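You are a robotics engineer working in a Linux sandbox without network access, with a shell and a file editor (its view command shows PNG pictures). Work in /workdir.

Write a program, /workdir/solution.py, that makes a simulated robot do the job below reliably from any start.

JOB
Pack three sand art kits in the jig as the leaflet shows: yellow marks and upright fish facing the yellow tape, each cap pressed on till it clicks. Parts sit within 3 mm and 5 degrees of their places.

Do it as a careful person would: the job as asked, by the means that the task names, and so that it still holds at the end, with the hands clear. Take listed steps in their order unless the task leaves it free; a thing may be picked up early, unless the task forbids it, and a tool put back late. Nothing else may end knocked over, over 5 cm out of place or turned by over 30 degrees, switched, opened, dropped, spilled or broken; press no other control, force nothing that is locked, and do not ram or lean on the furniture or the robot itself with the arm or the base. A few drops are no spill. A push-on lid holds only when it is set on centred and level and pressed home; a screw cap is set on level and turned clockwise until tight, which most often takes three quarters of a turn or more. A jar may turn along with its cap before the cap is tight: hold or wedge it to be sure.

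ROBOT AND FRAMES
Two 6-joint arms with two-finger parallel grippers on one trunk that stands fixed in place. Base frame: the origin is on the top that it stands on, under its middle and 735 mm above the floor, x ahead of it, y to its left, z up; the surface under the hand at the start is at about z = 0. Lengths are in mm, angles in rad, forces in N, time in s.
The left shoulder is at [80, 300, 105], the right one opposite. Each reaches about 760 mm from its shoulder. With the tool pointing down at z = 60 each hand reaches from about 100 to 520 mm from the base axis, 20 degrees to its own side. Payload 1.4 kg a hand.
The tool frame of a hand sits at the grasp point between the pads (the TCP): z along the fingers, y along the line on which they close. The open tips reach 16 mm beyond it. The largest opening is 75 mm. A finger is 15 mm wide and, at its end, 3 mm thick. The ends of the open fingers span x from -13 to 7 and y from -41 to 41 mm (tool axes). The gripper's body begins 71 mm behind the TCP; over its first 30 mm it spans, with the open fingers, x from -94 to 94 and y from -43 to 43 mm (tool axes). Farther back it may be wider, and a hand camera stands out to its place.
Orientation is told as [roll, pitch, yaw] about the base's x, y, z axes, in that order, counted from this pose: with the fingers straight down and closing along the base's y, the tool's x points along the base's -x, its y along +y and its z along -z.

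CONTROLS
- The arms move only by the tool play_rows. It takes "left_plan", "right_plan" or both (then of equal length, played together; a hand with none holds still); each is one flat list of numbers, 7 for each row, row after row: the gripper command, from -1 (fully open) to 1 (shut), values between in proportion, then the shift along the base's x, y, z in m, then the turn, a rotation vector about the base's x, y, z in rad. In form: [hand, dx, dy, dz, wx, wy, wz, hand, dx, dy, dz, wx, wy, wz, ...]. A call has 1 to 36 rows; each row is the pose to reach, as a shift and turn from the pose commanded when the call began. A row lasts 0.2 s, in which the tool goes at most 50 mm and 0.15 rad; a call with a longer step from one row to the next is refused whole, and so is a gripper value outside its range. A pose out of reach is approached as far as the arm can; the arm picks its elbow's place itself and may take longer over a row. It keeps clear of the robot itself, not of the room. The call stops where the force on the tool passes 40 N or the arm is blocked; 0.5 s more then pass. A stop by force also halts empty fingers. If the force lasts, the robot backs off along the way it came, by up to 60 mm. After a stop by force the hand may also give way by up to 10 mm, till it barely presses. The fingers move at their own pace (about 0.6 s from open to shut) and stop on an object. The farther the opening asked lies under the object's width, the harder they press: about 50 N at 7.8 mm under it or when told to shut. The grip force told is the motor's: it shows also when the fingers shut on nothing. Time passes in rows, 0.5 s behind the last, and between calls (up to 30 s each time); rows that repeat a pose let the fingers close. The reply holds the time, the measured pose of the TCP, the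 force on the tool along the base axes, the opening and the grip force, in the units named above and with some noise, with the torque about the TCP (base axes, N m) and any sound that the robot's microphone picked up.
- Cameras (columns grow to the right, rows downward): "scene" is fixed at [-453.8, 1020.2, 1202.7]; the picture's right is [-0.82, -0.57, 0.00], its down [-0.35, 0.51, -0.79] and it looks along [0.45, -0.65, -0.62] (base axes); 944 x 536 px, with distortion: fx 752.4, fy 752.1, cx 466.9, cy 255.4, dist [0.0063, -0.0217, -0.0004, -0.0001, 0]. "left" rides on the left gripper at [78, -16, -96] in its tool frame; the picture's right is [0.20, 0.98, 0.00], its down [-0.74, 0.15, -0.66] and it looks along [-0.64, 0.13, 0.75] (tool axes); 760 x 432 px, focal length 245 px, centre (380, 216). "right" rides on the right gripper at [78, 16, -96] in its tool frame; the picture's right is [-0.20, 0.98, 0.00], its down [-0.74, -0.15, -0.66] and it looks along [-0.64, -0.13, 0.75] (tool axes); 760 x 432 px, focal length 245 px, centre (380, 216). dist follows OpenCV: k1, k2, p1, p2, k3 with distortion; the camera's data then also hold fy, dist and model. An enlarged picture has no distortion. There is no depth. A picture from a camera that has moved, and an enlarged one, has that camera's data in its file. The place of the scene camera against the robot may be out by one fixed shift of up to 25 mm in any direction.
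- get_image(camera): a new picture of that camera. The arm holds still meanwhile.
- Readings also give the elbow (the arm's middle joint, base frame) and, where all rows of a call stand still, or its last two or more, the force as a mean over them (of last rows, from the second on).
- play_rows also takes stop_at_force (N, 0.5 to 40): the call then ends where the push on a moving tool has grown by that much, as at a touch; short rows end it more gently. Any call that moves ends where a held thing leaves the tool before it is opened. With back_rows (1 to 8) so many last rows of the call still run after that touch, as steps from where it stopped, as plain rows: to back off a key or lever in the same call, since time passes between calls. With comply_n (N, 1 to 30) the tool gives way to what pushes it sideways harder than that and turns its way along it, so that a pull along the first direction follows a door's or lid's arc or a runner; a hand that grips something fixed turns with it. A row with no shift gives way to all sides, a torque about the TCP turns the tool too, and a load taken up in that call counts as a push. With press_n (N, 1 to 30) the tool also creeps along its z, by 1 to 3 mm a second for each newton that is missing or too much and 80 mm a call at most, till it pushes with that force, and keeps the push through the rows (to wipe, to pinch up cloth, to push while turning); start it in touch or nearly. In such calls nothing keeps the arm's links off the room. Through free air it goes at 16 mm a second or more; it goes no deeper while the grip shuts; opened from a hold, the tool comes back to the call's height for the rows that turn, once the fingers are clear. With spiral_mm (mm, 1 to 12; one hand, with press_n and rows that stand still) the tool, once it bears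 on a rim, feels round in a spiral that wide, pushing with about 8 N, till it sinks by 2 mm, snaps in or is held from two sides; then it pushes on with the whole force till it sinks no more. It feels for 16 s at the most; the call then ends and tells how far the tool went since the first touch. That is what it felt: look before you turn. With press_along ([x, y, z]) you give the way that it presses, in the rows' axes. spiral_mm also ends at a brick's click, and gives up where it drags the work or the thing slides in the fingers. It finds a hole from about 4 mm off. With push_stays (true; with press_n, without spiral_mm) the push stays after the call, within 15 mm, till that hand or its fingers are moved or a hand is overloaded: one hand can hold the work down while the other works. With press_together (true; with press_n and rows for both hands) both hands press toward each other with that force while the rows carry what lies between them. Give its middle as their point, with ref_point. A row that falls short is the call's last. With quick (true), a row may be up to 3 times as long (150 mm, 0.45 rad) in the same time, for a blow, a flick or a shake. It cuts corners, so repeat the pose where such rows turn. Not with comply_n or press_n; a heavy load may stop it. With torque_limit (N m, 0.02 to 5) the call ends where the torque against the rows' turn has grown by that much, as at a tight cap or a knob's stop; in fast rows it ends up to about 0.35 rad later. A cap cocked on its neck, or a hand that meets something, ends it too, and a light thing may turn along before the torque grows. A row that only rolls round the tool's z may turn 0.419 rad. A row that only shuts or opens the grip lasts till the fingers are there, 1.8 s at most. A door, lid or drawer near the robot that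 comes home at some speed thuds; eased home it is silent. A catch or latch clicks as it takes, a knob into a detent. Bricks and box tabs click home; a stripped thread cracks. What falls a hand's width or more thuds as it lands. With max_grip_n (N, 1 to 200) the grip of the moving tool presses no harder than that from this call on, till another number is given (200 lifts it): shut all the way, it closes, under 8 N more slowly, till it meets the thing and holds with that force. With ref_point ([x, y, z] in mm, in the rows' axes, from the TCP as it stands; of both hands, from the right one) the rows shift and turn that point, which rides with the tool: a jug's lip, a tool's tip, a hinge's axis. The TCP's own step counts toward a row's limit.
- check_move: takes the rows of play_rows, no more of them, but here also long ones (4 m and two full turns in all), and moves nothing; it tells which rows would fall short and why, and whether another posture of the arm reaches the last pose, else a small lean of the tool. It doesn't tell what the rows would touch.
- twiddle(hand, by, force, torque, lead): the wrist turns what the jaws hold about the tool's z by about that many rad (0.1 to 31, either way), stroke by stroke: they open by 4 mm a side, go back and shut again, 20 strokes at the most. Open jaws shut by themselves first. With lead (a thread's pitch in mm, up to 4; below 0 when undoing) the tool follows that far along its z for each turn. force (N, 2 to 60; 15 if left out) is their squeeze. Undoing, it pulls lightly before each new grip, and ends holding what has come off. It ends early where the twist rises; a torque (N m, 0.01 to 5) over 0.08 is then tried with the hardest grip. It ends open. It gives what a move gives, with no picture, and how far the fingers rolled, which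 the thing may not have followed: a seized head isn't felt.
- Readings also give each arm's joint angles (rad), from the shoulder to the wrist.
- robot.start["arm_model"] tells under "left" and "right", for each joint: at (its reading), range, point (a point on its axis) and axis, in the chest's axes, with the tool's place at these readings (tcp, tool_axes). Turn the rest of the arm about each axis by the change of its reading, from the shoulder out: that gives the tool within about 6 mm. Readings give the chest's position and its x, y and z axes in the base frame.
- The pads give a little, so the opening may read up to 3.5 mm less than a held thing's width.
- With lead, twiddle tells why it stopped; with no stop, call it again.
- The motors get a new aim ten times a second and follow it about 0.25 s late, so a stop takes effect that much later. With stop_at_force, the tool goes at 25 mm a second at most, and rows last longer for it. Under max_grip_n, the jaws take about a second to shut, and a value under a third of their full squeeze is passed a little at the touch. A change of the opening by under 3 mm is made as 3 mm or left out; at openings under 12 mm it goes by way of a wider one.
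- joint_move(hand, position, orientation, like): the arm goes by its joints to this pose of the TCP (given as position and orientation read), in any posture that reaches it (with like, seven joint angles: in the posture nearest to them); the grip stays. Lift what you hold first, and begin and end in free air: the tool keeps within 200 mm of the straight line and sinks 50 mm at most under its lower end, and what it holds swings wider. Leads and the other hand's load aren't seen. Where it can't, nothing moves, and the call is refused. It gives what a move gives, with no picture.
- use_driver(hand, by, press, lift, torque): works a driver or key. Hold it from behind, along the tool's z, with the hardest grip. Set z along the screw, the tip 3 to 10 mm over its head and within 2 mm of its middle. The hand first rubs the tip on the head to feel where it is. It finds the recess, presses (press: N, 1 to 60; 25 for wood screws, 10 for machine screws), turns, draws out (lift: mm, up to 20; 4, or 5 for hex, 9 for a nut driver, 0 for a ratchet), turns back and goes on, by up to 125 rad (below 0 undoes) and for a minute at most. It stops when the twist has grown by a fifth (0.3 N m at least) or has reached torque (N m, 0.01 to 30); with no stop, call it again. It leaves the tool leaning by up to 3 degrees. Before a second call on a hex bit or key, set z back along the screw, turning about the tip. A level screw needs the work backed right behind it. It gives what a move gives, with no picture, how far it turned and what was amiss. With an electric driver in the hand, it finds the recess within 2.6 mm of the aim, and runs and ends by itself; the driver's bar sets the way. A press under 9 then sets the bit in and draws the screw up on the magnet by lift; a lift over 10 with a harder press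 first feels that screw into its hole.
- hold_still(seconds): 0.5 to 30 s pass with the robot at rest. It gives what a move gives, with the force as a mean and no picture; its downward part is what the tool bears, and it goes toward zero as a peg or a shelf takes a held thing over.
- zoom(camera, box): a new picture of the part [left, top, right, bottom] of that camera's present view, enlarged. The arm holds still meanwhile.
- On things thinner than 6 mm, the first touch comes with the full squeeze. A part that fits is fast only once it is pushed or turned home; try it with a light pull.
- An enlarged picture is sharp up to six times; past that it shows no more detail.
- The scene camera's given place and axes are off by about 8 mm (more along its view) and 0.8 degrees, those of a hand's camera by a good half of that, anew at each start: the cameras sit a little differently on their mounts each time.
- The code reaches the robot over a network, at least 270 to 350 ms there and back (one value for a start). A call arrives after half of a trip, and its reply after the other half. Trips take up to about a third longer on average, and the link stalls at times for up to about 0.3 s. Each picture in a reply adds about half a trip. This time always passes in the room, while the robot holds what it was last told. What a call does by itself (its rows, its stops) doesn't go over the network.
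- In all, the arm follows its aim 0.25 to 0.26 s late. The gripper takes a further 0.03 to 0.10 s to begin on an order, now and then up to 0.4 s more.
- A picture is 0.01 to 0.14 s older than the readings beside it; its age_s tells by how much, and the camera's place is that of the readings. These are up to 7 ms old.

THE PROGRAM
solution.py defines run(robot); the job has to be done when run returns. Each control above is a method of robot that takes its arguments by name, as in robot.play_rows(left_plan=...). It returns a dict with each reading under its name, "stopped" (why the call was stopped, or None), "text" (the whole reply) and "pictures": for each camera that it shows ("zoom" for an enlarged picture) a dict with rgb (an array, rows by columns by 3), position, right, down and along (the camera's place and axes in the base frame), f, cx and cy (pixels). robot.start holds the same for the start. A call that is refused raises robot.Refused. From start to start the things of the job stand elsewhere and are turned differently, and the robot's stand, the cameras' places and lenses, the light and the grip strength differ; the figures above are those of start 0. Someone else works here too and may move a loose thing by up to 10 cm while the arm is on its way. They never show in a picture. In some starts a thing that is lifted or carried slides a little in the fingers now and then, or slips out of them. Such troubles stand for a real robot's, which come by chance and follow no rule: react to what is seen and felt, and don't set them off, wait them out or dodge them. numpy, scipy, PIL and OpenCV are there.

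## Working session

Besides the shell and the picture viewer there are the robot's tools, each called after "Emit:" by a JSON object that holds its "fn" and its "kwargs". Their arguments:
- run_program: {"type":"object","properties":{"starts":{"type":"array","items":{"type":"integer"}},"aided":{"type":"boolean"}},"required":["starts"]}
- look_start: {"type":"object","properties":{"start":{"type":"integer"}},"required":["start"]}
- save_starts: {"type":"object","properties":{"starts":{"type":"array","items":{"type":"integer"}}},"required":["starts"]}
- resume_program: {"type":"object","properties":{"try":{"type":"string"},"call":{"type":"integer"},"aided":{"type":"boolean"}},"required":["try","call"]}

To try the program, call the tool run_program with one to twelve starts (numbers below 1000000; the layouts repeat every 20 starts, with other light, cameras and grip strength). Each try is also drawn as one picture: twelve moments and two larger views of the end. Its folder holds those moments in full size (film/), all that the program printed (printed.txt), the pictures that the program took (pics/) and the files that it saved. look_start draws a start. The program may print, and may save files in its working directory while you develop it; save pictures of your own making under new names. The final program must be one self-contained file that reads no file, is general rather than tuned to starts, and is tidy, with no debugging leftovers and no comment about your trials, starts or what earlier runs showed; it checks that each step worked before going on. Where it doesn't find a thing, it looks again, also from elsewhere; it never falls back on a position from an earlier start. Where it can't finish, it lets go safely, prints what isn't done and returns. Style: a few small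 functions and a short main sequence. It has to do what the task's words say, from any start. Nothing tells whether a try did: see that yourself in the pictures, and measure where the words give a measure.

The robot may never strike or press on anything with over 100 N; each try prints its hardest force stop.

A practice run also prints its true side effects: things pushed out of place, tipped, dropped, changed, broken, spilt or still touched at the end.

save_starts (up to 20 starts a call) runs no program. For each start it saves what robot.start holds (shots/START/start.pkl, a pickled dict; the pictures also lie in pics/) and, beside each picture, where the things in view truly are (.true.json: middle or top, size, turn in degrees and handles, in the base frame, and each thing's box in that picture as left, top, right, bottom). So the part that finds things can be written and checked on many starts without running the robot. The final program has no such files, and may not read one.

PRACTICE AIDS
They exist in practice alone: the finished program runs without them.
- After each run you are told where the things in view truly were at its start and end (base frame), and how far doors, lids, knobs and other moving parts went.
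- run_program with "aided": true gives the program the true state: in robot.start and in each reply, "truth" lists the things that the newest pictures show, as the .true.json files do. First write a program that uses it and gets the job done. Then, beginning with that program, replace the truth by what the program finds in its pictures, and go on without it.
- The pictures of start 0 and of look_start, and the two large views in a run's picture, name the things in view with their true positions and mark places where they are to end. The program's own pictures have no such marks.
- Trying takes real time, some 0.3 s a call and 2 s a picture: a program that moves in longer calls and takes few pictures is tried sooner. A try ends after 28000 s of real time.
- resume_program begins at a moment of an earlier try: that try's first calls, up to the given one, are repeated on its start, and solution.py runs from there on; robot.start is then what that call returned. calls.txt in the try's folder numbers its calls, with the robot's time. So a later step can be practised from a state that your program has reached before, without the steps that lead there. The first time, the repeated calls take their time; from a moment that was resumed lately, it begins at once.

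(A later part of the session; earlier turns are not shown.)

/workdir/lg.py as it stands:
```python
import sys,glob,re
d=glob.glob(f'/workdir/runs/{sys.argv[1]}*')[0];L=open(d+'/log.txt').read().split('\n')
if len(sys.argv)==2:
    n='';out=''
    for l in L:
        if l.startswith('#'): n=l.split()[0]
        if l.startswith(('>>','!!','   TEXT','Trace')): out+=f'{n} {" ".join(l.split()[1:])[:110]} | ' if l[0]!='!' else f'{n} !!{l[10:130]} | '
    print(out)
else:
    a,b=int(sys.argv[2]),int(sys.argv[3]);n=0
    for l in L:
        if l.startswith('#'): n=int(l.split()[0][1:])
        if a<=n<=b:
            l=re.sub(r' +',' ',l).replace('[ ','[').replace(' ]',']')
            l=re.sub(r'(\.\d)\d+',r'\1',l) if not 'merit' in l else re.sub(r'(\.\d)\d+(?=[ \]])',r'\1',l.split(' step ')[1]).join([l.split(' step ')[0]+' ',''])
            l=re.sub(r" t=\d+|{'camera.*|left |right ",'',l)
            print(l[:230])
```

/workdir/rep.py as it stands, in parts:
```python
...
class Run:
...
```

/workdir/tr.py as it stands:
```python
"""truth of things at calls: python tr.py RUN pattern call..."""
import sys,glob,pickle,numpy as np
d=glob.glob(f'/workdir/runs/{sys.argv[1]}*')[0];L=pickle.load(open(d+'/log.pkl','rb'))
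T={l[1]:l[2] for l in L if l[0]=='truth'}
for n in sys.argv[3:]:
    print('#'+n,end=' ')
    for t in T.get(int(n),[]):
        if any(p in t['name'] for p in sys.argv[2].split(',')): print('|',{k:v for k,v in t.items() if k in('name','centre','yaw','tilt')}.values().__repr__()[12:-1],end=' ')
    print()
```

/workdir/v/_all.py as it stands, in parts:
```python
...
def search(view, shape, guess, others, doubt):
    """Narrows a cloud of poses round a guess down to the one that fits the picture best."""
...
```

```bash
cd /workdir && python lg.py 021_start48 384 436 | cut -c1-170; python tr.py 021_start48 strip 388 405 408 411 413 420 422 431 433 434 | cut -c1-330
```

```text
#384 rows=15 d=[-57.7 179.4 285.5] p=[359. 293.3 631.2] f=[1.3 0.3 0.9] gap=47.3 
>> take strip STRIP[363. -456. 12.] 201 
#385 rows=1 d=[0. 0. 0.] p=[233.5 -79.4 165.2] f=[-0.2 0.7 -0.5] gap=52.8 {'max_grip_n': 200} 
#386 rows=14 d=[129.6 -386.1 10.0] p=[361.6 -464. 174.4] f=[-0.7 1. -0.1] gap=52.8 
#387 get_image 
 fit[1054] RACK merit 0.66 n 300 sh 0.52 [0.1 -0.7 -1.2 -0.3 -0.1 0.1] sd [2.6 2.5 1.5 0.5 0.5 0.7]
#388 zoom 
 fit[1056] STRIP merit 0.55 n 300 sh 0.85 [-0.1 0.7 -0.5 2.6 -0.0 2.9] sd [1.1 1.0 0.7 2.5 1.5 3.0]
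#389 rows=2 d=[-0.6 -1.2 -26.1] p=[362.4 -465.5 148.6] f=[3.1 -0.1 1.2] gap=52.8 
#390 zoom 
 fit[1060] STRIP merit 0.54 n 300 sh 0.85 [0.3 1.1 -0.8 -0.0 0.1 0.1] sd [1.1 1.3 0.9 0.5 0.3 0.6]
#391 rows=4 d=[8.0 0.1 -50.1] p=[370.7 -467.5 102.] f=[-1.3 0.4 0.] gap=52.8 
#392 zoom 
 fit[1064] STRIP merit 0.64 n 300 sh 0.85 [-0.7 1.9 1.7 -0.5 -0.0 -0.1] sd [1.0 1.2 0.9 0.5 0.3 0.5]
#393 rows=1 d=[2.8 3.1 -7.4] p=[372.5 -463.6 93.7] f=[-0.2 -0.6 1.] gap=52.8 
#394 rows=1 d=[1.6 -0.7 -3.1] p=[374.9 -464.1 90.6] f=[-1. 0.4 -0.4] gap=52.8 
#395 rows=1 d=[0. 0. 0.] p=[374.3 -464.4 88.8] f=[-1.2 -0.5 -1.1] gap=24.2 {'max_grip_n': 30} 
#396 rows=2 d=[-0.0 0. 4.] p=[373.8 -464.3 91.5] f=[-0.9 -0.4 -0.9] gap=24.2 
#397 rows=3 d=[0.4 -0.1 8.3] p=[374. -464.5 99.8] f=[1.5 0.3 1.2] gap=24.2 
#398 rows=2 d=[0.1 0.0 7.] p=[374.2 -464.2 104.5] f=[-3.5 1.5 -1.5] gap=24.2 
#399 rows=3 d=[-0.0 -0.2 9.3] p=[375. -463.7 114.3] f=[-0.3 -1. -0.7] gap=24.2 
#400 rows=2 d=[-0.9 -0.7 6.5] p=[373.7 -464.4 119.1] f=[-0.5 -0.1 -1.] gap=24.2 
#401 rows=3 d=[0.2 -0.0 8.7] p=[374. -464. 129.2] f=[-0.9 1.1 -1.3] gap=24.2 
#402 get_image 
 fit[1084] RACK merit 0.65 n 300 sh 0.38 [0.3 -1.2 -0.8 -0.1 -0.2 -0.0] sd [2.0 2.0 1.1 0.4 0.4 0.8]
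#403 rows=1 d=[-0.1 -0.4 13.1] p=[373.3 -464.7 145.2] f=[-2.8 2.3 -1.8] gap=24.2 
>> put strip 201
#404 rows=15 d=[-202.2 465.5 91.9] p=[173.5 2.9 233.9] f=[1.1 -0.4 -1.3] gap=24.2 
#405 get_image 
 fit[1090] JIG merit 0.66 n 300 sh 0.99 [-1.7 0.7 -0.8 0.3 0.3 -0.1] sd [2.6 2.8 1.7 0.5 0.5 0.5]
 fit[1091] TRAY merit 0.84 n 300 sh 0.68 [-1.0 -1.4 0.7 -0.1 0.1 0.1] sd [1.1 1.8 1.7 0.2 0.2 0.4]
 fit[1092] CASE merit 0.61 n 300 sh 0.94 [0.1 -0.2 0.5 -0.1 0.1 -0.0] sd [0.6 0.6 0.7 0.2 0.2 0.2]
#406 rows=21 d=[-259.4 -178.0 -313.8] p=[98.1 115.1 324.6] f=[0.8 0. -1.] gap=47.3 
#407 get_image 
 fit[1096] fingers merit 0.55 n 101 sh 0.79 [-2.8 -0.7 -0.7 0.1 -0.0 -0.3] sd [2.2 1.9 2.2 0.5 0.5 0.5]
#408 zoom 
 fit[1098] STRIP merit 0.67 n 148 sh 0.59 [-0.5 1.4 -0.6 1.3 0.1 -0.2] sd [1.9 1.7 1.4 0.9 0.7 0.7]
 fit[1099] STRIP merit 0.75 n 138 sh 0.71 [0.0 3.8 -16.7 3.6 0.0 0.1] sd [1.7 10.4 7.0 7.0 0.5 0.5]
#409 rows=3 d=[-1.0 0.8 -20.5] p=[172.2 2.1 215.7] f=[0.2 2.2 2.1] gap=24.2 
#410 zoom 
 fit[1103] CASE merit 0.62 n 300 sh 0.69 [2.8 -4.4 0.9 -1.1 -0.4 -0.3] sd [2.0 1.9 1.1 0.4 0.4 0.4]
 fit[1104] STRIP merit 0.51 n 188 sh 0.57 [0.0 -0.3 0.1 0.1 -0.0 -0.0] sd [1.4 0.8 1.0 0.4 0.7 0.5]
 fit[1105] STRIP merit 0.80 n 169 sh 0.62 [0.2 6.5 -7.9 3.3 -0.0 0.0] sd [1.2 10.4 7.0 7.0 0.4 0.4]
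#411 zoom 
 fit[1107] CASE merit 0.65 n 300 sh 0.81 [-1.3 -0.1 -0.0 -0.0 0.1 -0.0] sd [1.2 1.2 0.8 0.3 0.3 0.3]
 fit[1108] STRIP merit 0.51 n 226 sh 0.58 [1.0 0.0 -0.5 -0.0 -0.5 -0.1] sd [0.8 0.5 0.8 0.3 0.6 0.4]
 poke [0. 0. 0. 0. 0. 0.] tilt 10.0
#412 rows=4 d=[-2.1 0.6 -2.1] p=[168.4 2.3 214.3] f=[-0.9 -2.3 -3.] gap=24.2 
#413 zoom 
 fit[1112] CASE merit 0.66 n 300 sh 0.78 [0.1 0.0 0.0 -0.0 0.1 -0.1] sd [1.0 0.4 0.6 0.2 0.2 0.2]
 fit[1113] STRIP merit 0.33 n 228 sh 0.60 [0.0 1.7 -0.0 0.3 0.0 0.1] sd [0.9 0.6 0.8 0.3 0.3 0.4]
 fit[1114] STRIP merit 0.10 n 253 sh 0.69 [0.1 -35.6 8.4 -16.1 -0.0 0.2] sd [1.0 11.4 7.0 7.0 0.3 0.3]
#414 zoom 
 fit[1116] CASE merit 0.64 n 300 sh 0.81 [-0.2 1.7 0.1 0.1 0.1 -0.1] sd [0.9 0.7 0.5 0.2 0.2 0.2]
 fit[1117] STRIP merit 0.41 n 300 sh 0.57 [0.0 0.0 -0.0 0. 0.0 -0.0] sd [0.2 0.2 0.5 0.2 0.2 0.3]
#415 rows=2 d=[1.5 0.7 -4.5] p=[169.5 2.8 210.8] f=[-1.6 -1.7 -1.5] gap=24.2 
 lag -4 [] [1.0] lead [2.0 0.7 -1.8]
#416 rows=2 d=[0.6 0.9 -5.] p=[171. 3.8 206.3] f=[0.5 1. 0.9] gap=24.2 
 lag 0 [] [0.5] lead [1.2 0.6 -2.3]
#417 rows=4 d=[0.7 4.3 -9.2] p=[171.6 7.1 196.] f=[-0.5 0. -0.4] gap=24.2 
 lag 9 [] [-0.9] lead [1.3 1.7 -1.2]
#418 rows=6 d=[1.9 6.2 -9.0] p=[173.9 13.7 186.6] f=[-1.2 -3.6 -2.8] gap=24.2 
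 lag 19 [] [-0.1] lead [0.9 1.3 -0.9]
#419 rows=4 d=[0.5 2.1 -11.9] p=[173.3 13.3 182.] f=[0.1 1.5 3.5] gap=24.2 
 lag 31 [] [7.3] lead [2.1 3.8 -8.3]
#420 rows=4 d=[-2.1 -3.8 11.3] p=[171.7 12.2 185.6] f=[0.7 -0.8 -0.4] gap=24.2 
#421 rows=11 d=[-2.3 -11.2 36.7] p=[169.6 1. 221.7] f=[-0.7 -1.6 -0.9] gap=24.2 
 poke [-1.6 0.7 0. 0. 0. 0.0] tilt 10.0
#422 rows=2 d=[0.1 3.3 -8.2] p=[169.9 4.5 214.1] f=[0.2 1.5 1.4] gap=24.2 
#423 zoom 
 fit[1135] CASE merit 0.54 n 300 sh 0.72 [0.5 0.4 0.2 0.0 -0.0 0.0] sd [0.9 0.7 0.6 0.1 0.2 0.2]
 fit[1136] STRIP merit 0.46 n 236 sh 0.63 [-1.8 -3.1 -2.2 0.0 0.2 0.1] sd [1.3 1.2 1.1 0.4 0.4 0.5]
 fit[1137] STRIP merit 0.73 n 182 sh 0.61 [-0.0 8.2 -3.2 4.9 0.0 -0.0] sd [1.3 11.5 7.1 7.0 0.4 0.4]
#424 zoom 
 fit[1139] CASE merit 0.59 n 300 sh 0.85 [-0.5 -0.0 0.2 -0.1 0.2 0.1] sd [1.7 1.7 1.0 0.4 0.4 0.4]
 fit[1140] STRIP merit 0.49 n 200 sh 0.57 [0.4 0.5 0.2 -0.0 -0.1 -0.0] sd [0.3 0.5 0.8 0.3 0.2 0.3]
#425 rows=8 d=[-0.3 -1.0 -2.0] p=[169.3 3.4 212.1] f=[-1.8 -2.1 -2.8] gap=24.2 
 lag -4 [] [0.1] lead [0.1 -0.2 -0.7]
#426 rows=2 d=[0.4 0.6 -4.1] p=[169.8 4.3 209.] f=[-0.5 -0.2 0.7] gap=24.2 
 lag 0 [] [1.0] lead [0.0 -0.4 -1.7]
#427 rows=4 d=[1.5 4.2 -9.7] p=[171.3 8.5 198.7] f=[-1.4 -2.7 -2.] gap=24.2 
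 lag 9 [] [-0.4] lead [0.0 -0.3 -1.2]
#428 rows=6 d=[1.8 5.4 -9.4] p=[173.4 13.1 186.7] f=[-0.3 -2.3 -2.] gap=24.2 
 lag 19 [] [-2.4] lead [-0.2 0.5 1.3]
#429 rows=4 d=[0.5 3.3 -9.6] p=[173.6 14.8 182.2] f=[0.2 -0.3 -0.4] gap=24.2 
 lag 31 [] [5.0] lead [0.1 2.1 -3.8]
#430 rows=5 d=[0.7 2.8 -17.0] p=[173.8 17.3 164.2] f=[0.8 0.9 1.4] gap=24.2 
 lag 42.7 [] [-0.8] lead [0.7 2.4 -2.8]
#431 rows=1 d=[-0.7 -2.4 2.8] p=[173.4 16. 164.9] f=[0.6 2.6 1.1] gap=24.2 
#432 rows=1 d=[0. 0. 0.] p=[173.3 15.7 164.5] f=[-0.7 0.1 0.1] gap=53.3 {'max_grip_n': 200} 
#433 rows=1 d=[-0.0 -0.0 10.] p=[172.3 15.5 167.] f=[-1.2 -3.8 -2.3] gap=53.3 
#434 zoom 
 fit[1160] STRIP merit 0.35 n 71 sh 0.18 [0.3 -0.2 0.5 0.3 0.3 -0.0] sd [1.0 0.8 0.9 1.0 0.6 0.6]
 fit[1161] STRIP merit 0.36 n 71 sh 0.18 [0.0 -0.3 1.6 0.2 0.0 -0.0] sd [0.9 0.7 15.0 0.3 0.3 0.3]
#435 rows=19 d=[257.5 180.1 314.1] p=[350.5 297.1 636.] f=[-0.3 -1.3 -3.3] gap=47.3 
>> take stick STICK[204. -508. 12.] 32 
#436 rows=1 d=[0. 0. 0.] p=[173.3 15.6 167.3] f=[0.2 -0.3 -0.6] gap=34.3 {'max_grip_n': 200} 
#388 | ['carded sand strip', [293.0, -182.0, 69.0], -60.0, 0] | ['carded sand strip', [238.0, -87.0, 69.0], -60.0, 0] | ['carded sand strip', [375.0, -458.0, 67.0], -90.0, 0] 
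#405 | ['carded sand strip', [293.0, -182.0, 69.0], -60.0, 0] | ['carded sand strip', [238.0, -87.0, 69.0], -60.0, 0] | ['carded sand strip', [178.0, -5.0, 208.0], -62.0, 8] 
#408 | ['carded sand strip', [293.0, -182.0, 69.0], -60.0, 0] | ['carded sand strip', [238.0, -87.0, 69.0], -60.0, 0] | ['carded sand strip', [178.0, -5.0, 208.0], -62.0, 8] 
#411 | ['carded sand strip', [293.0, -182.0, 69.0], -60.0, 0] | ['carded sand strip', [238.0, -87.0, 69.0], -60.0, 0] | ['carded sand strip', [177.0, -6.0, 190.0], -62.0, 8] 
#413 | ['carded sand strip', [293.0, -182.0, 69.0], -60.0, 0] | ['carded sand strip', [238.0, -87.0, 69.0], -60.0, 0] | ['carded sand strip', [171.0, -6.0, 189.0], -62.0, 7] 
#420 | ['carded sand strip', [293.0, -182.0, 69.0], -60.0, 0] | ['carded sand strip', [238.0, -87.0, 69.0], -60.0, 0] | ['carded sand strip', [175.0, 1.0, 162.0], -62.0, 6] 
#422 | ['carded sand strip', [293.0, -182.0, 69.0], -60.0, 0] | ['carded sand strip', [238.0, -87.0, 69.0], -60.0, 0] | ['carded sand strip', [173.0, -4.0, 189.0], -62.0, 7] 
#431 | ['carded sand strip', [293.0, -182.0, 69.0], -60.0, 0] | ['carded sand strip', [238.0, -87.0, 69.0], -60.0, 0] | ['carded sand strip', [176.0, 5.0, 142.0], -62.0, 12] 
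#433 | ['carded sand strip', [293.0, -182.0, 69.0], -60.0, 0] | ['carded sand strip', [238.0, -87.0, 69.0], -60.0, 0] | ['carded sand strip', [160.0, 5.0, 93.0], -57.0, 21] 
#434 | ['carded sand strip', [293.0, -182.0, 69.0], -60.0, 0] | ['carded sand strip', [238.0, -87.0, 69.0], -60.0, 0] | ['carded sand strip', [160.0, 5.0, 93.0], -57.0, 21] 
```

```bash
cd /workdir && export OMP_NUM_THREADS=1 OPENBLAS_NUM_THREADS=1 && python rep.py 021_start48 1098g 1099 1103g 1105 1108 1113 1117 1137 1140; python tr.py 021_start48 "kit case,jig" 413 | cut -c1-330
```

```text
#413 | ['packing jig', [250.0, -106.0, 20.0], -59.0, 0] | ['clear kit case', [194.0, -11.0, 64.0], -60.0, 0] | ['clear kit case', [250.0, -106.0, 64.0], -60.0, 0] | ['clear kit case', [306.0, -200.0, 64.0], -59.0, 0] 
```

View /workdir/v/a.png

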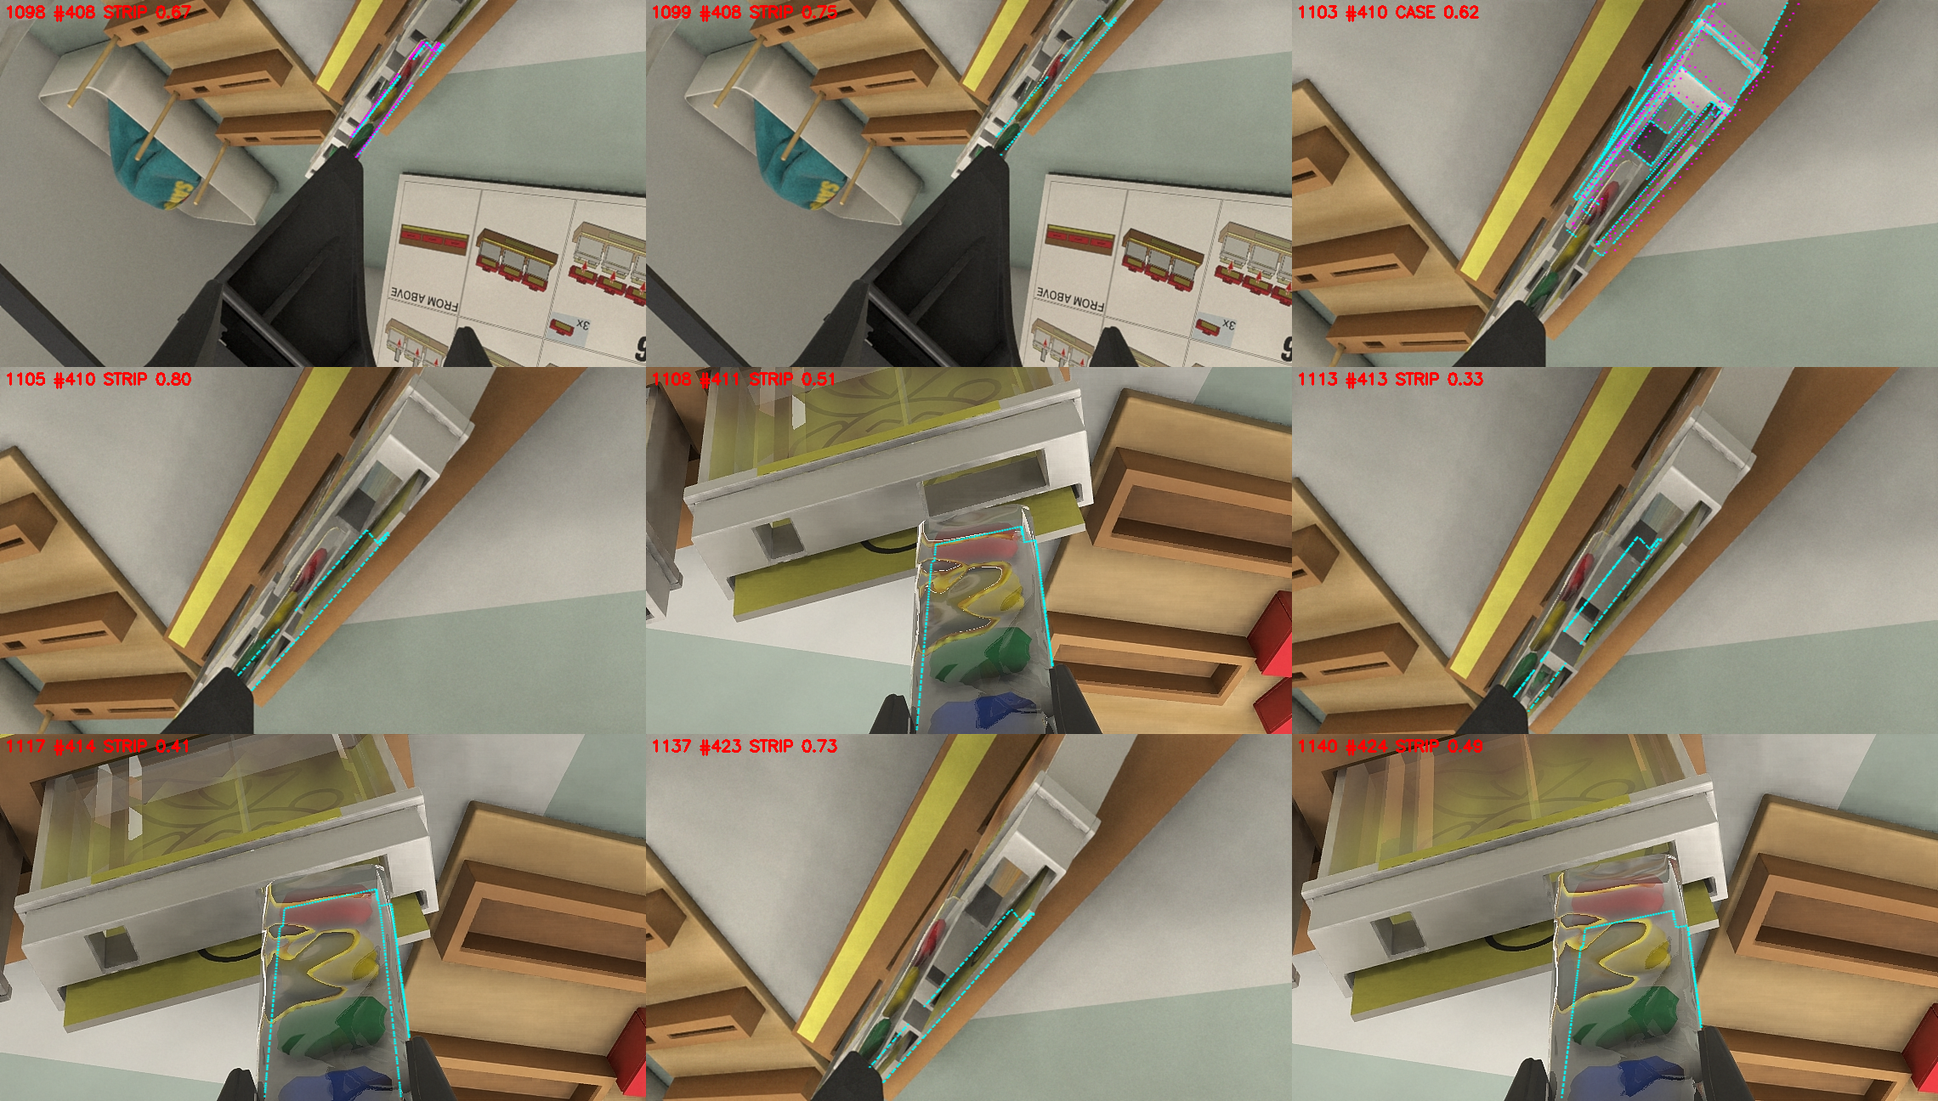

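```bash
cd /workdir && cat > sl.py <<'E'
import glob,re,sys
tot=0
for d in sorted(sum([glob.glob(f'/workdir/runs/{a}*') for a in sys.argv[1:]],[])):
    if not glob.glob(d+'/log.txt'): continue
    base=None;out=[];g=''
    for l in open(d+'/log.txt'):
        if l.startswith('#'): base=None;n=l.split()[0]
        if l.startswith(('>> put','>> hand')): g=l.split()[1][0]+l.split()[-1]
        if l.startswith('>> take '): g=''
        if l.startswith('    fit') and g:
            w=l.split();s=[float(x) for x in re.search(r'step \[(.*?)\]',l).group(1).split()];sd=[float(x) for x in re.search(r'sd \[(.*?)\]',l).group(1).split()]
            if w[1] in('JIG','RACK','TRAY','fingers'): continue
            m=float(w[3])
            if max(sd[3:])>6 and base and base[0]==w[1]:
                tot+=1
                if m>max(base[1]+.12,.4): out.append(f"{w[0][4:-1]} {w[1]} {g} {base[1]}>{m} {[round(x) for x in s]}")
            else: base=(w[1],m)
    if out: print(d[14:],' | '.join(out))
print(tot)
E
python sl.py 019 020 021 | cut -c1-900
```

```text
019_start14 1616 STICK p24 0.05>0.52 [-5, 0, 4, 0, -1, 0]
019_start18 1440 CASE h93 0.26>0.42 [-5, 0, -6, -1, 9, -1] | 2760 CASE p5 0.5>0.67 [3, 2, 1, 1, -2, 0]
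020_start21 1540 STICK p37 0.36>0.67 [-1, 0, 0, 0, -7, 0]
020_start28 1106 STRIP p201 0.36>0.49 [0, -1, 2, -2, 0, 0]
021_start30 757 BOARD p233 0.55>0.87 [0, -1, -22, 0, 0, -1] | 1040 STRIP p17 0.64>0.79 [1, 0, 0, 0, -2, 0]
021_start32 1923 CAP p4 0.04>0.88 [-10, 1, -14, 0, 25, 0]
021_start34 1151 STRIP p110 0.35>0.79 [4, 0, 3, 0, 0, 0] | 1591 STICK p24 0.13>0.7 [-5, 0, 7, 0, -6, 0]
021_start47 1163 STICK p32 0.41>0.59 [-3, 0, 4, 0, 7, 0] | 1169 STICK p32 0.46>0.81 [-1, -1, 2, 0, -7, 0]
021_start48 1105 STRIP p201 0.51>0.8 [0, 7, -8, 3, 0, 0] | 1137 STRIP p201 0.46>0.73 [0, 8, -3, 5, 0, 0] | 2010 CAP p45 0.21>0.77 [-2, 0, 4, 0, 9, 0] | 3325 CAP p45 0.13>0.83 [0, -1, 4, 0, 10, 0] | 3761 CAP p45 0.19>0.82 [0, -1, 12, 0, 16, 0] | 3776 CAP p45 0.39>0.74 [1, -3, 7, -1, 6, 0] | 3791 CAP p45 0.46>0.78 [2, -2, 5, -1, 5, 0]
338
```

```bash
cd /workdir && python lg.py 021_start48 644 700 | grep -v "rows=[123] " | cut -c1-150; python tr.py 021_start48 cap 648 665 672 682 688 692 | cut -c1-330
```

```text
>> take cap CAP[242. 252. 24.] 132 
#646 rows=15 d=[83.8 319.4 -94.9] p=[268.7 298.2 89.] f=[1.7 -0.7 1.3] gap=46.8 
#647 get_image 
 fit[1721] JIG merit 0.25 n 29 sh 0.18 [-0.6 -1.3 1.0 -0.1 -0.0 -0.1] sd [2.6 3.5 3.9 0.5 0.5 0.5]
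 fit[1722] TRAY merit 0.90 n 300 sh 0.54 [-0.6 -0.9 -0.8 -0.5 -0.0 -0.0] sd [1.9 2.1 1.6 0.5 0.5 0.6]
#648 zoom 
 fit[1724] CAP merit 0.88 n 300 sh 0.94 [0.4 -2.1 4.7 -1.0 -0.7 -0.0] sd [1.0 1.6 1.0 0.9 0.4 2.4]
#650 zoom 
 fit[1728] CAP merit 0.85 n 300 sh 0.95 [0.2 -1.3 -0.3 0.6 -0.4 0.1] sd [0.8 0.8 0.8 0.4 0.3 0.3]
#652 zoom 
 fit[1732] CAP merit 0.78 n 300 sh 0.94 [0.6 0.0 -0.1 0.3 -0.3 0.3] sd [0.6 0.6 0.7 0.3 0.2 0.3]
>> hand_over 45
#661 rows=21 d=[-145.7 -333.5 124.] p=[130. -48. 197.8] f=[0. 0.2 0.5] gap=31.5 
#662 rows=13 d=[-67.0 159.1 -123.8] p=[296.9 -146.9 514.2] f=[1.4 -0.3 2.3] gap=34.3 
#663 rows=13 d=[-202.1 50.0 -139.1] p=[96.7 -94.4 375.9] f=[1.1 1.1 -1.6] gap=34.3 
#664 get_image 
 fit[1756] JIG merit 0.60 n 300 sh 0.76 [-2.4 0.5 -0.1 0.0 0.2 0.1] sd [3.8 3.7 1.8 0.5 0.5 0.5]
 fit[1757] fingers merit 0.64 n 236 sh 0.81 [-1.8 -0.7 0.5 -0.1 0.2 -0.0] sd [1.6 1.7 1.6 0.5 0.5 0.5]
#665 zoom 
 fit[1759] CAP merit 0.87 n 300 sh 0.84 [-2.1 0.6 -3.6 -0.2 0.9 -0.6] sd [1.2 1.6 1.7 0.8 0.8 0.9]
>> take cap CAP[91. -38. 161.] 45 
#667 rows=15 d=[-2.2 -31.3 -95.8] p=[92.2 -127.7 278.6] f=[-1. 0.8 2.9] gap=38.5 
#668 rows=15 d=[-5.2 33.4 -35.5] p=[86.7 -94.3 243.2] f=[0.8 -0.1 0.3] gap=38.5 
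#669 get_image 
 fit[1767] fingers merit 0.81 n 300 sh 0.89 [0.7 -0.8 0.4 0.0 0.3 -0.4] sd [1.8 1.6 1.8 0.6 0.6 0.6]
#670 zoom 
 fit[1769] CAP merit 0.84 n 300 sh 0.92 [0.9 0.4 -3.1 -1.1 0.0 0.2] sd [0.7 0.9 1.5 0.6 0.5 0.5]
#672 zoom 
 fit[1773] CAP merit 0.83 n 300 sh 0.92 [0.4 -0.7 -0.8 -1.1 -0.0 0.0] sd [0.8 0.8 0.8 0.3 0.3 0.3]
#674 zoom 
 fit[1777] CAP merit 0.78 n 300 sh 0.92 [0.2 -0.0 -0.2 1.2 0.0 -0.1] sd [0.8 0.8 0.8 0.3 0.3 0.3]
#679 rows=4 d=[5.1 36.1 33.7] p=[134.5 -12.8 230.] f=[-1.2 -0.2 -0.5] gap=46.5 
>> put cap 45
#680 rows=23 d=[220.6 309.0 407.8] p=[355.4 294.8 637.9] f=[0.4 0.1 1.6] gap=46.5 
#681 rows=18 d=[165.2 -33.5 -1.2] p=[240.4 -76.6 187.6] f=[-1.3 -1.5 -1.1] gap=23.7 
#682 get_image 
 fit[1793] TRAY merit 0.83 n 300 sh 0.62 [0.7 0.8 -0.0 -0.3 0.0 -0.4] sd [2.4 3.5 3.0 0.5 0.5 0.6]
 fit[1794] CASE merit 0.81 n 214 sh 0.26 [0.4 -1.6 0.4 -0.0 0.0 0.0] sd [1.5 1.6 1.2 0.2 0.3 0.4]
#683 rows=17 d=[42.7 -183.7 -314.2] p=[399. 114.5 329.] f=[0.7 0.4 0.9] gap=46.5 
#684 rows=17 d=[-59.8 -60.9 -92.9] p=[338.4 53.7 234.9] f=[-2.7 -1. 0.] gap=46.5 
#685 get_image 
 fit[1800] JIG merit 0.73 n 300 sh 0.94 [1.9 -0.7 0.3 -0.2 -0.1 0.2] sd [2.9 2.7 2.1 0.5 0.5 0.5]
 fit[1801] fingers merit 0.59 n 224 sh 0.89 [-1.1 0.2 1.2 0.1 0.2 0.0] sd [1.1 1.2 1.3 0.3 0.3 0.3]
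#686 zoom 
 fit[1803] CAP merit 0.83 n 300 sh 0.81 [-0.4 -0.8 2.3 -0.3 0.5 0.0] sd [1.0 1.1 1.3 0.7 0.8 0.6]
#688 zoom 
 fit[1807] CASE merit 0.59 n 300 sh 0.77 [-1.0 -1.8 0.1 -0.1 0.1 -0.1] sd [0.8 0.8 0.7 0.3 0.2 0.3]
 fit[1808] CAP merit 0.81 n 300 sh 0.81 [0.0 0.4 0.1 0.0 -0.0 -0.1] sd [0.7 0.8 0.7 0.4 0.3 0.4]
#689 zoom 
 fit[1810] CASE merit 0.75 n 265 sh 0.18 [-0.9 -0.1 -0.1 0.1 0.0 0.1] sd [0.9 0.9 0.7 0.3 0.3 0.3]
 fit[1811] CAP merit 0.79 n 300 sh 0.87 [0.4 0.2 0.5 0.5 -0. -0.1] sd [0.4 0.3 0.6 0.3 0.3 0.3]
 poke [0. 0. 0. 0. 0. 0.] tilt 0.0
#691 zoom 
 fit[1815] CASE merit 0.61 n 300 sh 0.77 [0.0 -0.3 -0.0 -0.1 0.0 -0.0] sd [0.4 0.6 0.4 0.2 0.1 0.2]
 fit[1816] CAP merit 0.81 n 300 sh 0.81 [0.2 0.3 0.6 -0.1 0.0 -0.0] sd [0.5 0.6 0.5 0.3 0.2 0.3]
#692 zoom 
 fit[1818] CASE merit 0.72 n 161 sh 0.24 [-0.4 0.6 0.2 0.0 0.0 -0.0] sd [0.6 0.7 0.5 0.2 0.2 0.2]
 fit[1819] CAP merit 0.78 n 300 sh 0.87 [0.1 0.1 0.1 0.2 0.0 -0.0] sd [0.2 0.2 0.3 0.2 0.1 0.1]
#693 rows=5 d=[-1.1 1.5 -17.7] p=[241.9 -81.3 167.5] f=[-1.3 -0.5 19.8] gap=23.7 
 lag -4 [] [15.5] lead [-2.7 3.4 -29.8]
#694 rows=4 d=[2.7 -3.4 32.8] p=[242.6 -82.2 169.] f=[-1.8 -0.3 -0.1] gap=23.7 
 poke [-1.0 -0.4 -0. -0. -0. 0.] tilt 0.0
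#697 zoom 
 fit[1829] CASE merit 0.62 n 300 sh 0.78 [0.4 0.1 -0.1 -0.0 0.0 0.1] sd [0.7 0.7 0.5 0.2 0.1 0.2]
 fit[1830] CAP merit 0.81 n 300 sh 0.82 [-0.9 -0.6 0.5 -0.2 0.0 0.0] sd [0.9 0.9 0.9 0.4 0.3 0.3]
#698 zoom 
 fit[1832] CASE merit 0.75 n 152 sh 0.24 [-0.3 0.2 0.2 -0.1 0.0 -0.0] sd [0.7 0.9 0.5 0.3 0.2 0.3]
 fit[1833] CAP merit 0.78 n 300 sh 0.87 [0.0 0.0 -0.0 0.0 0.0 -0.0] sd [0.1 0.1 0.2 0.1 0.1 0.1]
#699 rows=5 d=[-0.3 1.6 -17.7] p=[242.6 -80.7 166.7] f=[-1.8 -1.8 21.8] gap=23.7 
 lag -4 [] [15.3] lead [-1.1 2.5 -29.3]
#700 rows=4 d=[1.1 -2.5 32.3] p=[240.7 -81.6 168.4] f=[-1.8 -1.1 1.2] gap=23.7 
#648 | ['red header cap', [193.0, -11.0, 128.0], 121.0, 0] | ['red header cap', [266.0, 249.0, 21.0], -86.0, 90] | ['red header cap', [334.0, 285.0, 21.0], 74.0, 90] 
#665 | ['red header cap', [193.0, -11.0, 128.0], 121.0, 0] | ['red header cap', [102.0, -43.0, 162.0], -174.0, 136] | ['red header cap', [334.0, 285.0, 21.0], 74.0, 90] 
#672 | ['red header cap', [193.0, -11.0, 128.0], 121.0, 0] | ['red header cap', [102.0, -43.0, 162.0], -174.0, 136] | ['red header cap', [334.0, 285.0, 21.0], 74.0, 90] 
#682 | ['red header cap', [193.0, -11.0, 128.0], 121.0, 0] | ['red header cap', [250.0, -102.0, 166.0], 121.0, 179] | ['red header cap', [334.0, 285.0, 21.0], 74.0, 90] 
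#688 | ['red header cap', [193.0, -11.0, 128.0], 121.0, 0] | ['red header cap', [251.0, -105.0, 148.0], 120.0, 179] | ['red header cap', [334.0, 285.0, 21.0], 74.0, 90] 
#692 | ['red header cap', [193.0, -11.0, 128.0], 121.0, 0] | ['red header cap', [251.0, -107.0, 148.0], 120.0, 178] | ['red header cap', [334.0, 285.0, 21.0], 74.0, 90] 
```

```bash
cd /workdir && export OMP_NUM_THREADS=1 OPENBLAS_NUM_THREADS=1 && python lg.py 021_start48 559 583 | grep find | cut -c1-200;python lg.py 021_start48 40 51 | grep find | cut -c1-200; python rep.py 021_start48 1724 1732 1759 1769 1803 1811
```

```text
 find JIG True [(0.5, 1463), (0.5, 1461), (0.5, 1450), (0.5, 1464)] [238.2 -103.6 0.] -59.5 [0. 0. 1.]
 find RACK True [(0.8, 1486), (0.8, 1483), (0.8, 1488), (0.8, 1487)] [282.8 -423.6 0.] -90.2 [0. 0. 1.]
 find TRAY True [(0.8, 1510), (0.8, 1508), (0.8, 1507), (0.8, 1509)] [291.9 208.7 0.] -87.1 [0. 0. 1.]
 find CAP True [(0.7, 1535), (0.7, 1534), (0.7, 1522), (0.7, 1536)] [242.4 252.6 24.3] 94.6 [0. 1. -0.0]
 find CAP True [(0.9, 1559), (0.9, 1558), (0.9, 1557), (0.9, 1556)] [297.3 298.8 20.4] 74.0 [0. 1. -0.0]
 find CAP True [(0.9, 1586), (0.9, 1585), (0.9, 1584), (0.9, 1583)] [208.9 265.1 10.2] 93.7 [0.0 0.0 1.]
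 find scene CAP True [(0.9, 199), (0.9, 198), (0.9, 197), (0.9, 192)] [260.8 237.4 21.] 94.4 [0. 1. 0.]
 find scene CAP True [(0.9, 214), (0.9, 213), (0.9, 205), (0.9, 202)] [318.5 278.5 21.] 80.9 [0. 1. 0.]
 find scene CAP True [(0.7, 230), (0.7, 229), (0.7, 227), (0.7, 221)] [221.4 270.4 9.] -74.3 [0. 0. 1.]
 find CAP True [(0.8, 252), (0.8, 244), (0.8, 251), (0.8, 250)] [274.0 256.2 23.3] -85.2 [-0.0 1. 0.]
 find CAP True [(0.9, 275), (0.9, 274), (0.9, 273), (0.9, 272)] [296.7 298.3 19.5] 74.0 [0.0 1. -0.0]
 find CAP True [(0.9, 296), (0.9, 298), (0.9, 297), (0.9, 295)] [208.8 265.4 9.2] 93.3 [0.0 0.0 1.]
```

View /workdir/v/a.png

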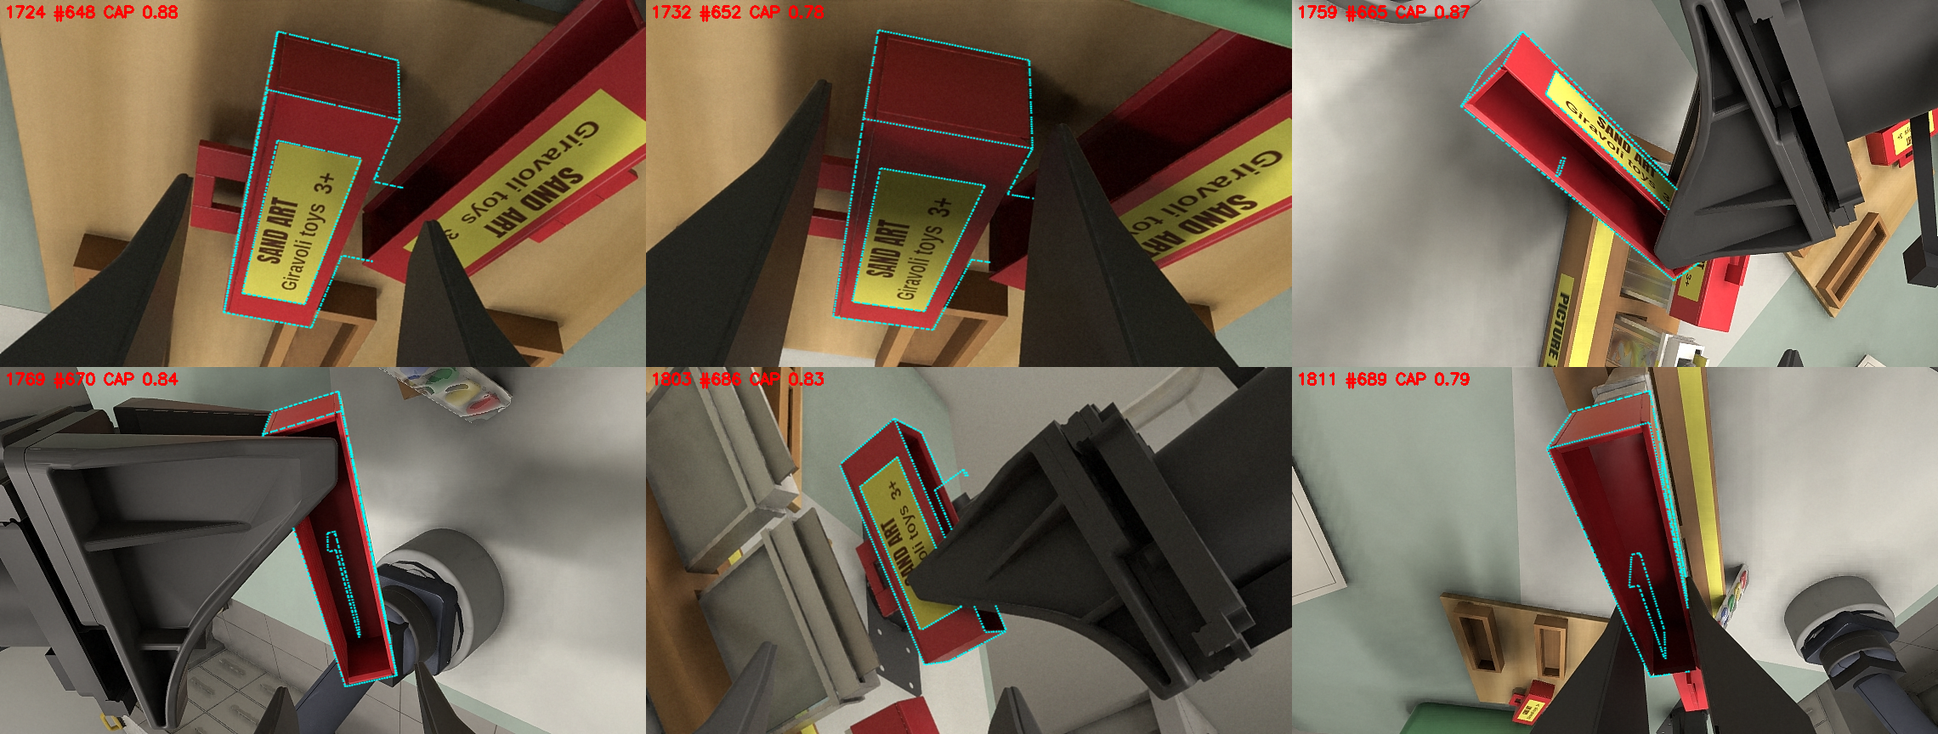

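```bash
cd /workdir && export OMP_NUM_THREADS=1 OPENBLAS_NUM_THREADS=1 && python - <<'E'
from rep import *
r=Run('021_start48')
for k in range(1520,1540):
    l=r.log[k]
    if l[0]=='fit': f=l[-1];print(k,l[3],round(f[0],2),f[1],round(f[2],2),f[3][:3,3].round(),round(float(np.degrees(np.arctan2(f[3][1,0],f[3][0,0])))),f[3][2,:3].round(1))
E
python rep.py 021_start48 1535 1537 1538 252; cat dev.py | head -40
```

```text
1521 CAP 0.7 300 1.0 [274. 255.  24.] -85 [ 0.  1. -0.]
1522 CAP 0.78 274 0.98 [242. 253.  24.] 95 [-0.  1. -0.]
1523 CAP 0.38 136 0.75 [320. 289.   5.] 74 [-0. -0.  1.]
1524 CAP 0.52 107 0.74 [321. 289.   4.] -106 [0. 0. 1.]
1525 CAP 0.6 214 1.0 [262. 255.   5.] 95 [0. 0. 1.]
1526 CAP 0.6 214 1.0 [262. 255.   5.] -85 [-0. -0.  1.]
1527 CAP 0.35 147 0.75 [320. 289.   6.] 74 [-0. -0.  1.]
1528 CAP 0.29 192 0.99 [370. 160.  12.] 93 [-0.1  0.   1. ]
1529 CAP 0.39 227 0.99 [369. 160.  11.] -86 [-0.  -0.1  1. ]
1530 CAP 0.2 268 0.86 [245. 302.  11.] -177 [0.  0.1 1. ]
1531 CAP 0.7 300 1.0 [274. 255.  24.] -85 [-0.  1. -0.]
1532 CAP 0.7 300 1.0 [274. 255.  24.] -85 [-0.  1. -0.]
1533 CAP 0.7 300 1.0 [274. 255.  24.] -85 [ 0.  1. -0.]
1534 CAP 0.78 274 0.98 [242. 253.  24.] 95 [-0.  1. -0.]
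1535 CAP 0.78 277 0.98 [242. 253.  24.] 95 [ 0.  1. -0.]
1536 CAP 0.7 300 1.0 [274. 255.  24.] -85 [ 0.  1. -0.]
import json, glob, pickle, time, os
from PIL import Image
_src=''.join(open(f).read() for f in sorted(glob.glob('/workdir/src/[a-z]_*.py')))
open('/workdir/v/_all.py','w').write(_src)
exec(compile(_src,'/workdir/v/_all.py','exec'))
np.set_printoptions(precision=2,suppress=True,linewidth=200)
def load(f):
    f=f.replace('.png','')
    p=json.load(open(f+'.json')); p['rgb']=np.array(Image.open(f+'.png').convert('RGB'))
    return View(p)
def draw(view,items,others=[],k=2,crop=None,reach=1):
    im=cv2.resize(view.rgb.astype(np.uint8),None,fx=k,fy=k,interpolation=cv2.INTER_CUBIC)
    for i,(shape,pose) in enumerate(items):
        m,n,c=outline(view,shape,pose,others+[x for j,x in enumerate(items) if j!=i],reach,3000)
        px=(view.pixels(apply(inv(view.pose)@pose,m))+0.5)*k-0.5
        col=[(0,255,255),(255,0,255),(0,255,0),(0,80,255)][i%4]
        for p in px: cv2.circle(im,tuple((p*16).astype(int)),10,col,-1,cv2.LINE_AA,4)
    if crop: im=im[crop[1]*k:crop[3]*k,crop[0]*k:crop[2]*k]
    return im
def save(ims,out,cols=2,scale=1.0):
    import sheet
    sheet.sheet(ims if isinstance(ims,list) else [ims],out,cols if isinstance(ims,list) else 1,scale)
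def camdoubt(view,pose,mm=8,deg=3):
    return spread(inv(pose)@view.pose,mm,deg)
def camerr(view,true,est):
    """true camera pose relative to the read one, in base axes"""
    C=true@inv(est)@view.pose
    return np.r_[C[:3,3]-view.pose[:3,3],np.degrees(Rotation.from_matrix(C[:3,:3]@view.pose[:3,:3].T).as_rotvec())]
def rectify(view,pose,x0,x1,y0,y1,k,grid=10):
    """picture of the plane z=0 of pose"""
    X,Y=np.meshgrid(np.arange(x0,x1,1/k),np.arange(y1,y0,-1/k))
    P=np.stack([X,Y,0*X],-1).reshape(-1,3)
    px=view.pixels(apply(inv(view.pose)@pose,P)).reshape(X.shape+(2,))
    im=cv2.remap(view.rgb,px.astype(np.float32),None,cv2.INTER_CUBIC).clip(0,255).astype(np.uint8)
    for x in np.arange(np.ceil(x0/grid)*grid,x1,grid):
        u=int(round((x-x0)*k));cv2.line(im,(u,0),(u,8),(0,0,255),1);cv2.putText(im,'%g'%x,(u-8,20),0,0.35,(0,0,255))
        for y in np.arange(np.ceil(y0/grid)*grid,y1,grid):
            v=int(round((y1-y)*k));cv2.circle(im,(u,v),1,(0,0,255),-1)
    for y in np.arange(np.ceil(y0/grid)*grid,y1,grid):
        v=int(round((y1-y)*k));cv2.putText(im,'%g'%y,(2,v+4),0,0.35,(0,0,255))Traceback (most recent call last):
  File "/workdir/rep.py", line 25, in <module>
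    ims=[r.show(int(k.rstrip('g')),k.endswith('g')) for k in ks]
         ~~~~~~^^^^^^^^^^^^^^^^^^^^^^^^^^^^^^^^^^^^
  File "/workdir/rep.py", line 17, in show
    views,shape,riders,g,others,doubt,f=s.get(k);W=shape.carrying(riders)
                                        ~~~~~^^^
  File "/workdir/rep.py", line 12, in get
    _,n,vs,shape,riders,guess,others,doubt,f=s.log[k];views=[]
    ^^^^^^^^^^^^^^^^^^^^^^^^^^^^^^^^^^^^^^^^
ValueError: not enough values to unpack (expected 9, got 3)
```

View /workdir/v/a.png

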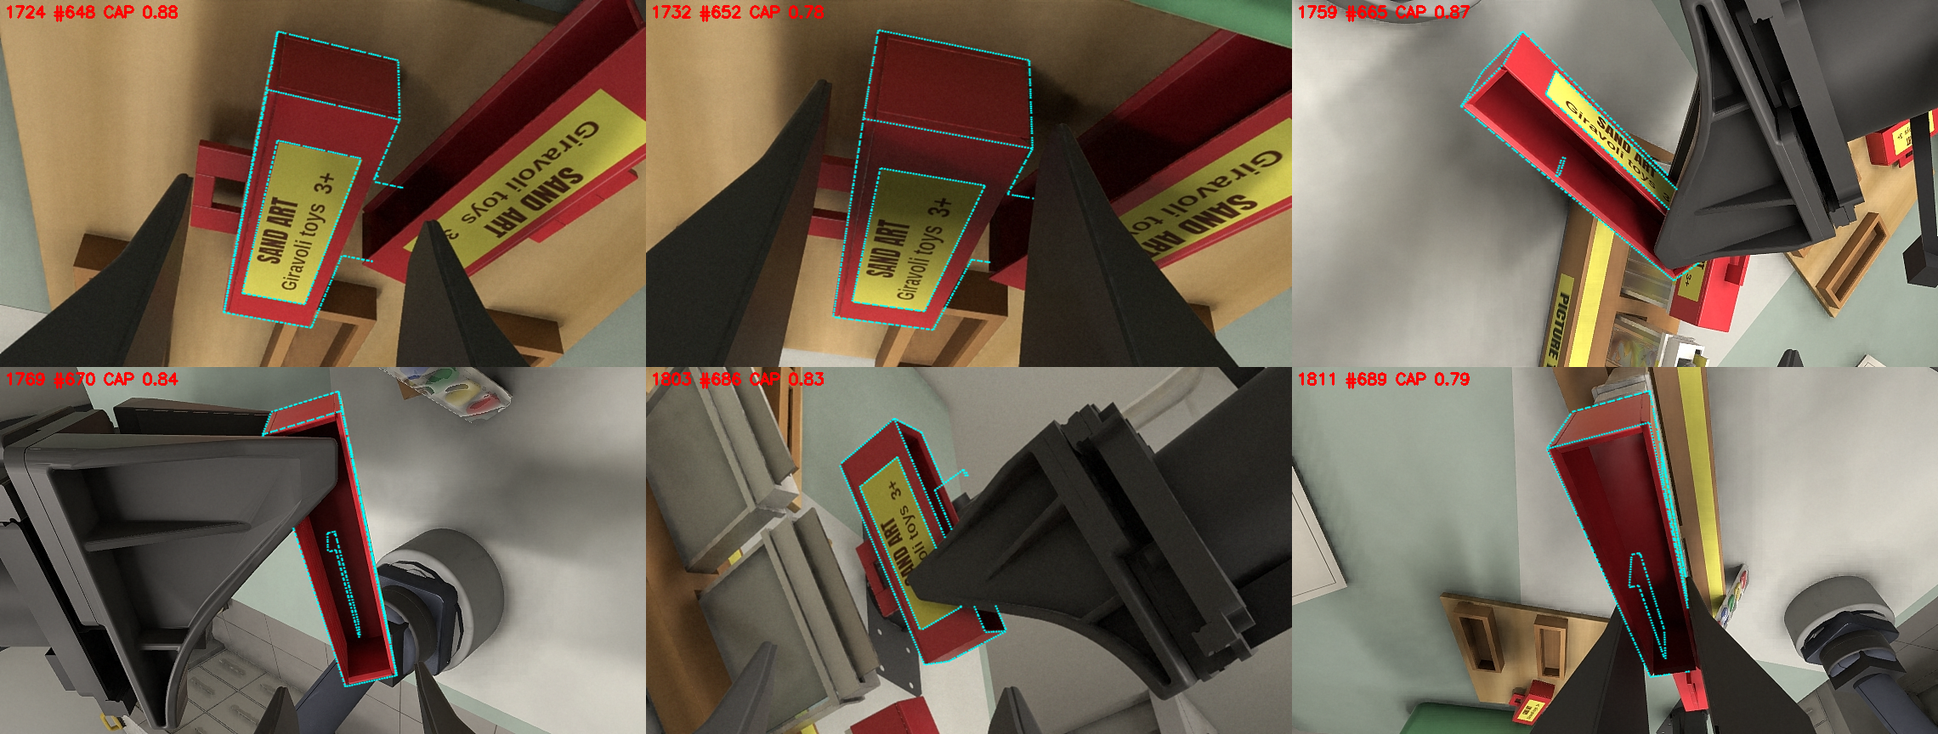

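```bash
cd /workdir && export OMP_NUM_THREADS=1 OPENBLAS_NUM_THREADS=1 && python rep.py 021_start48 1535 1536
```

```text
(no output)
```

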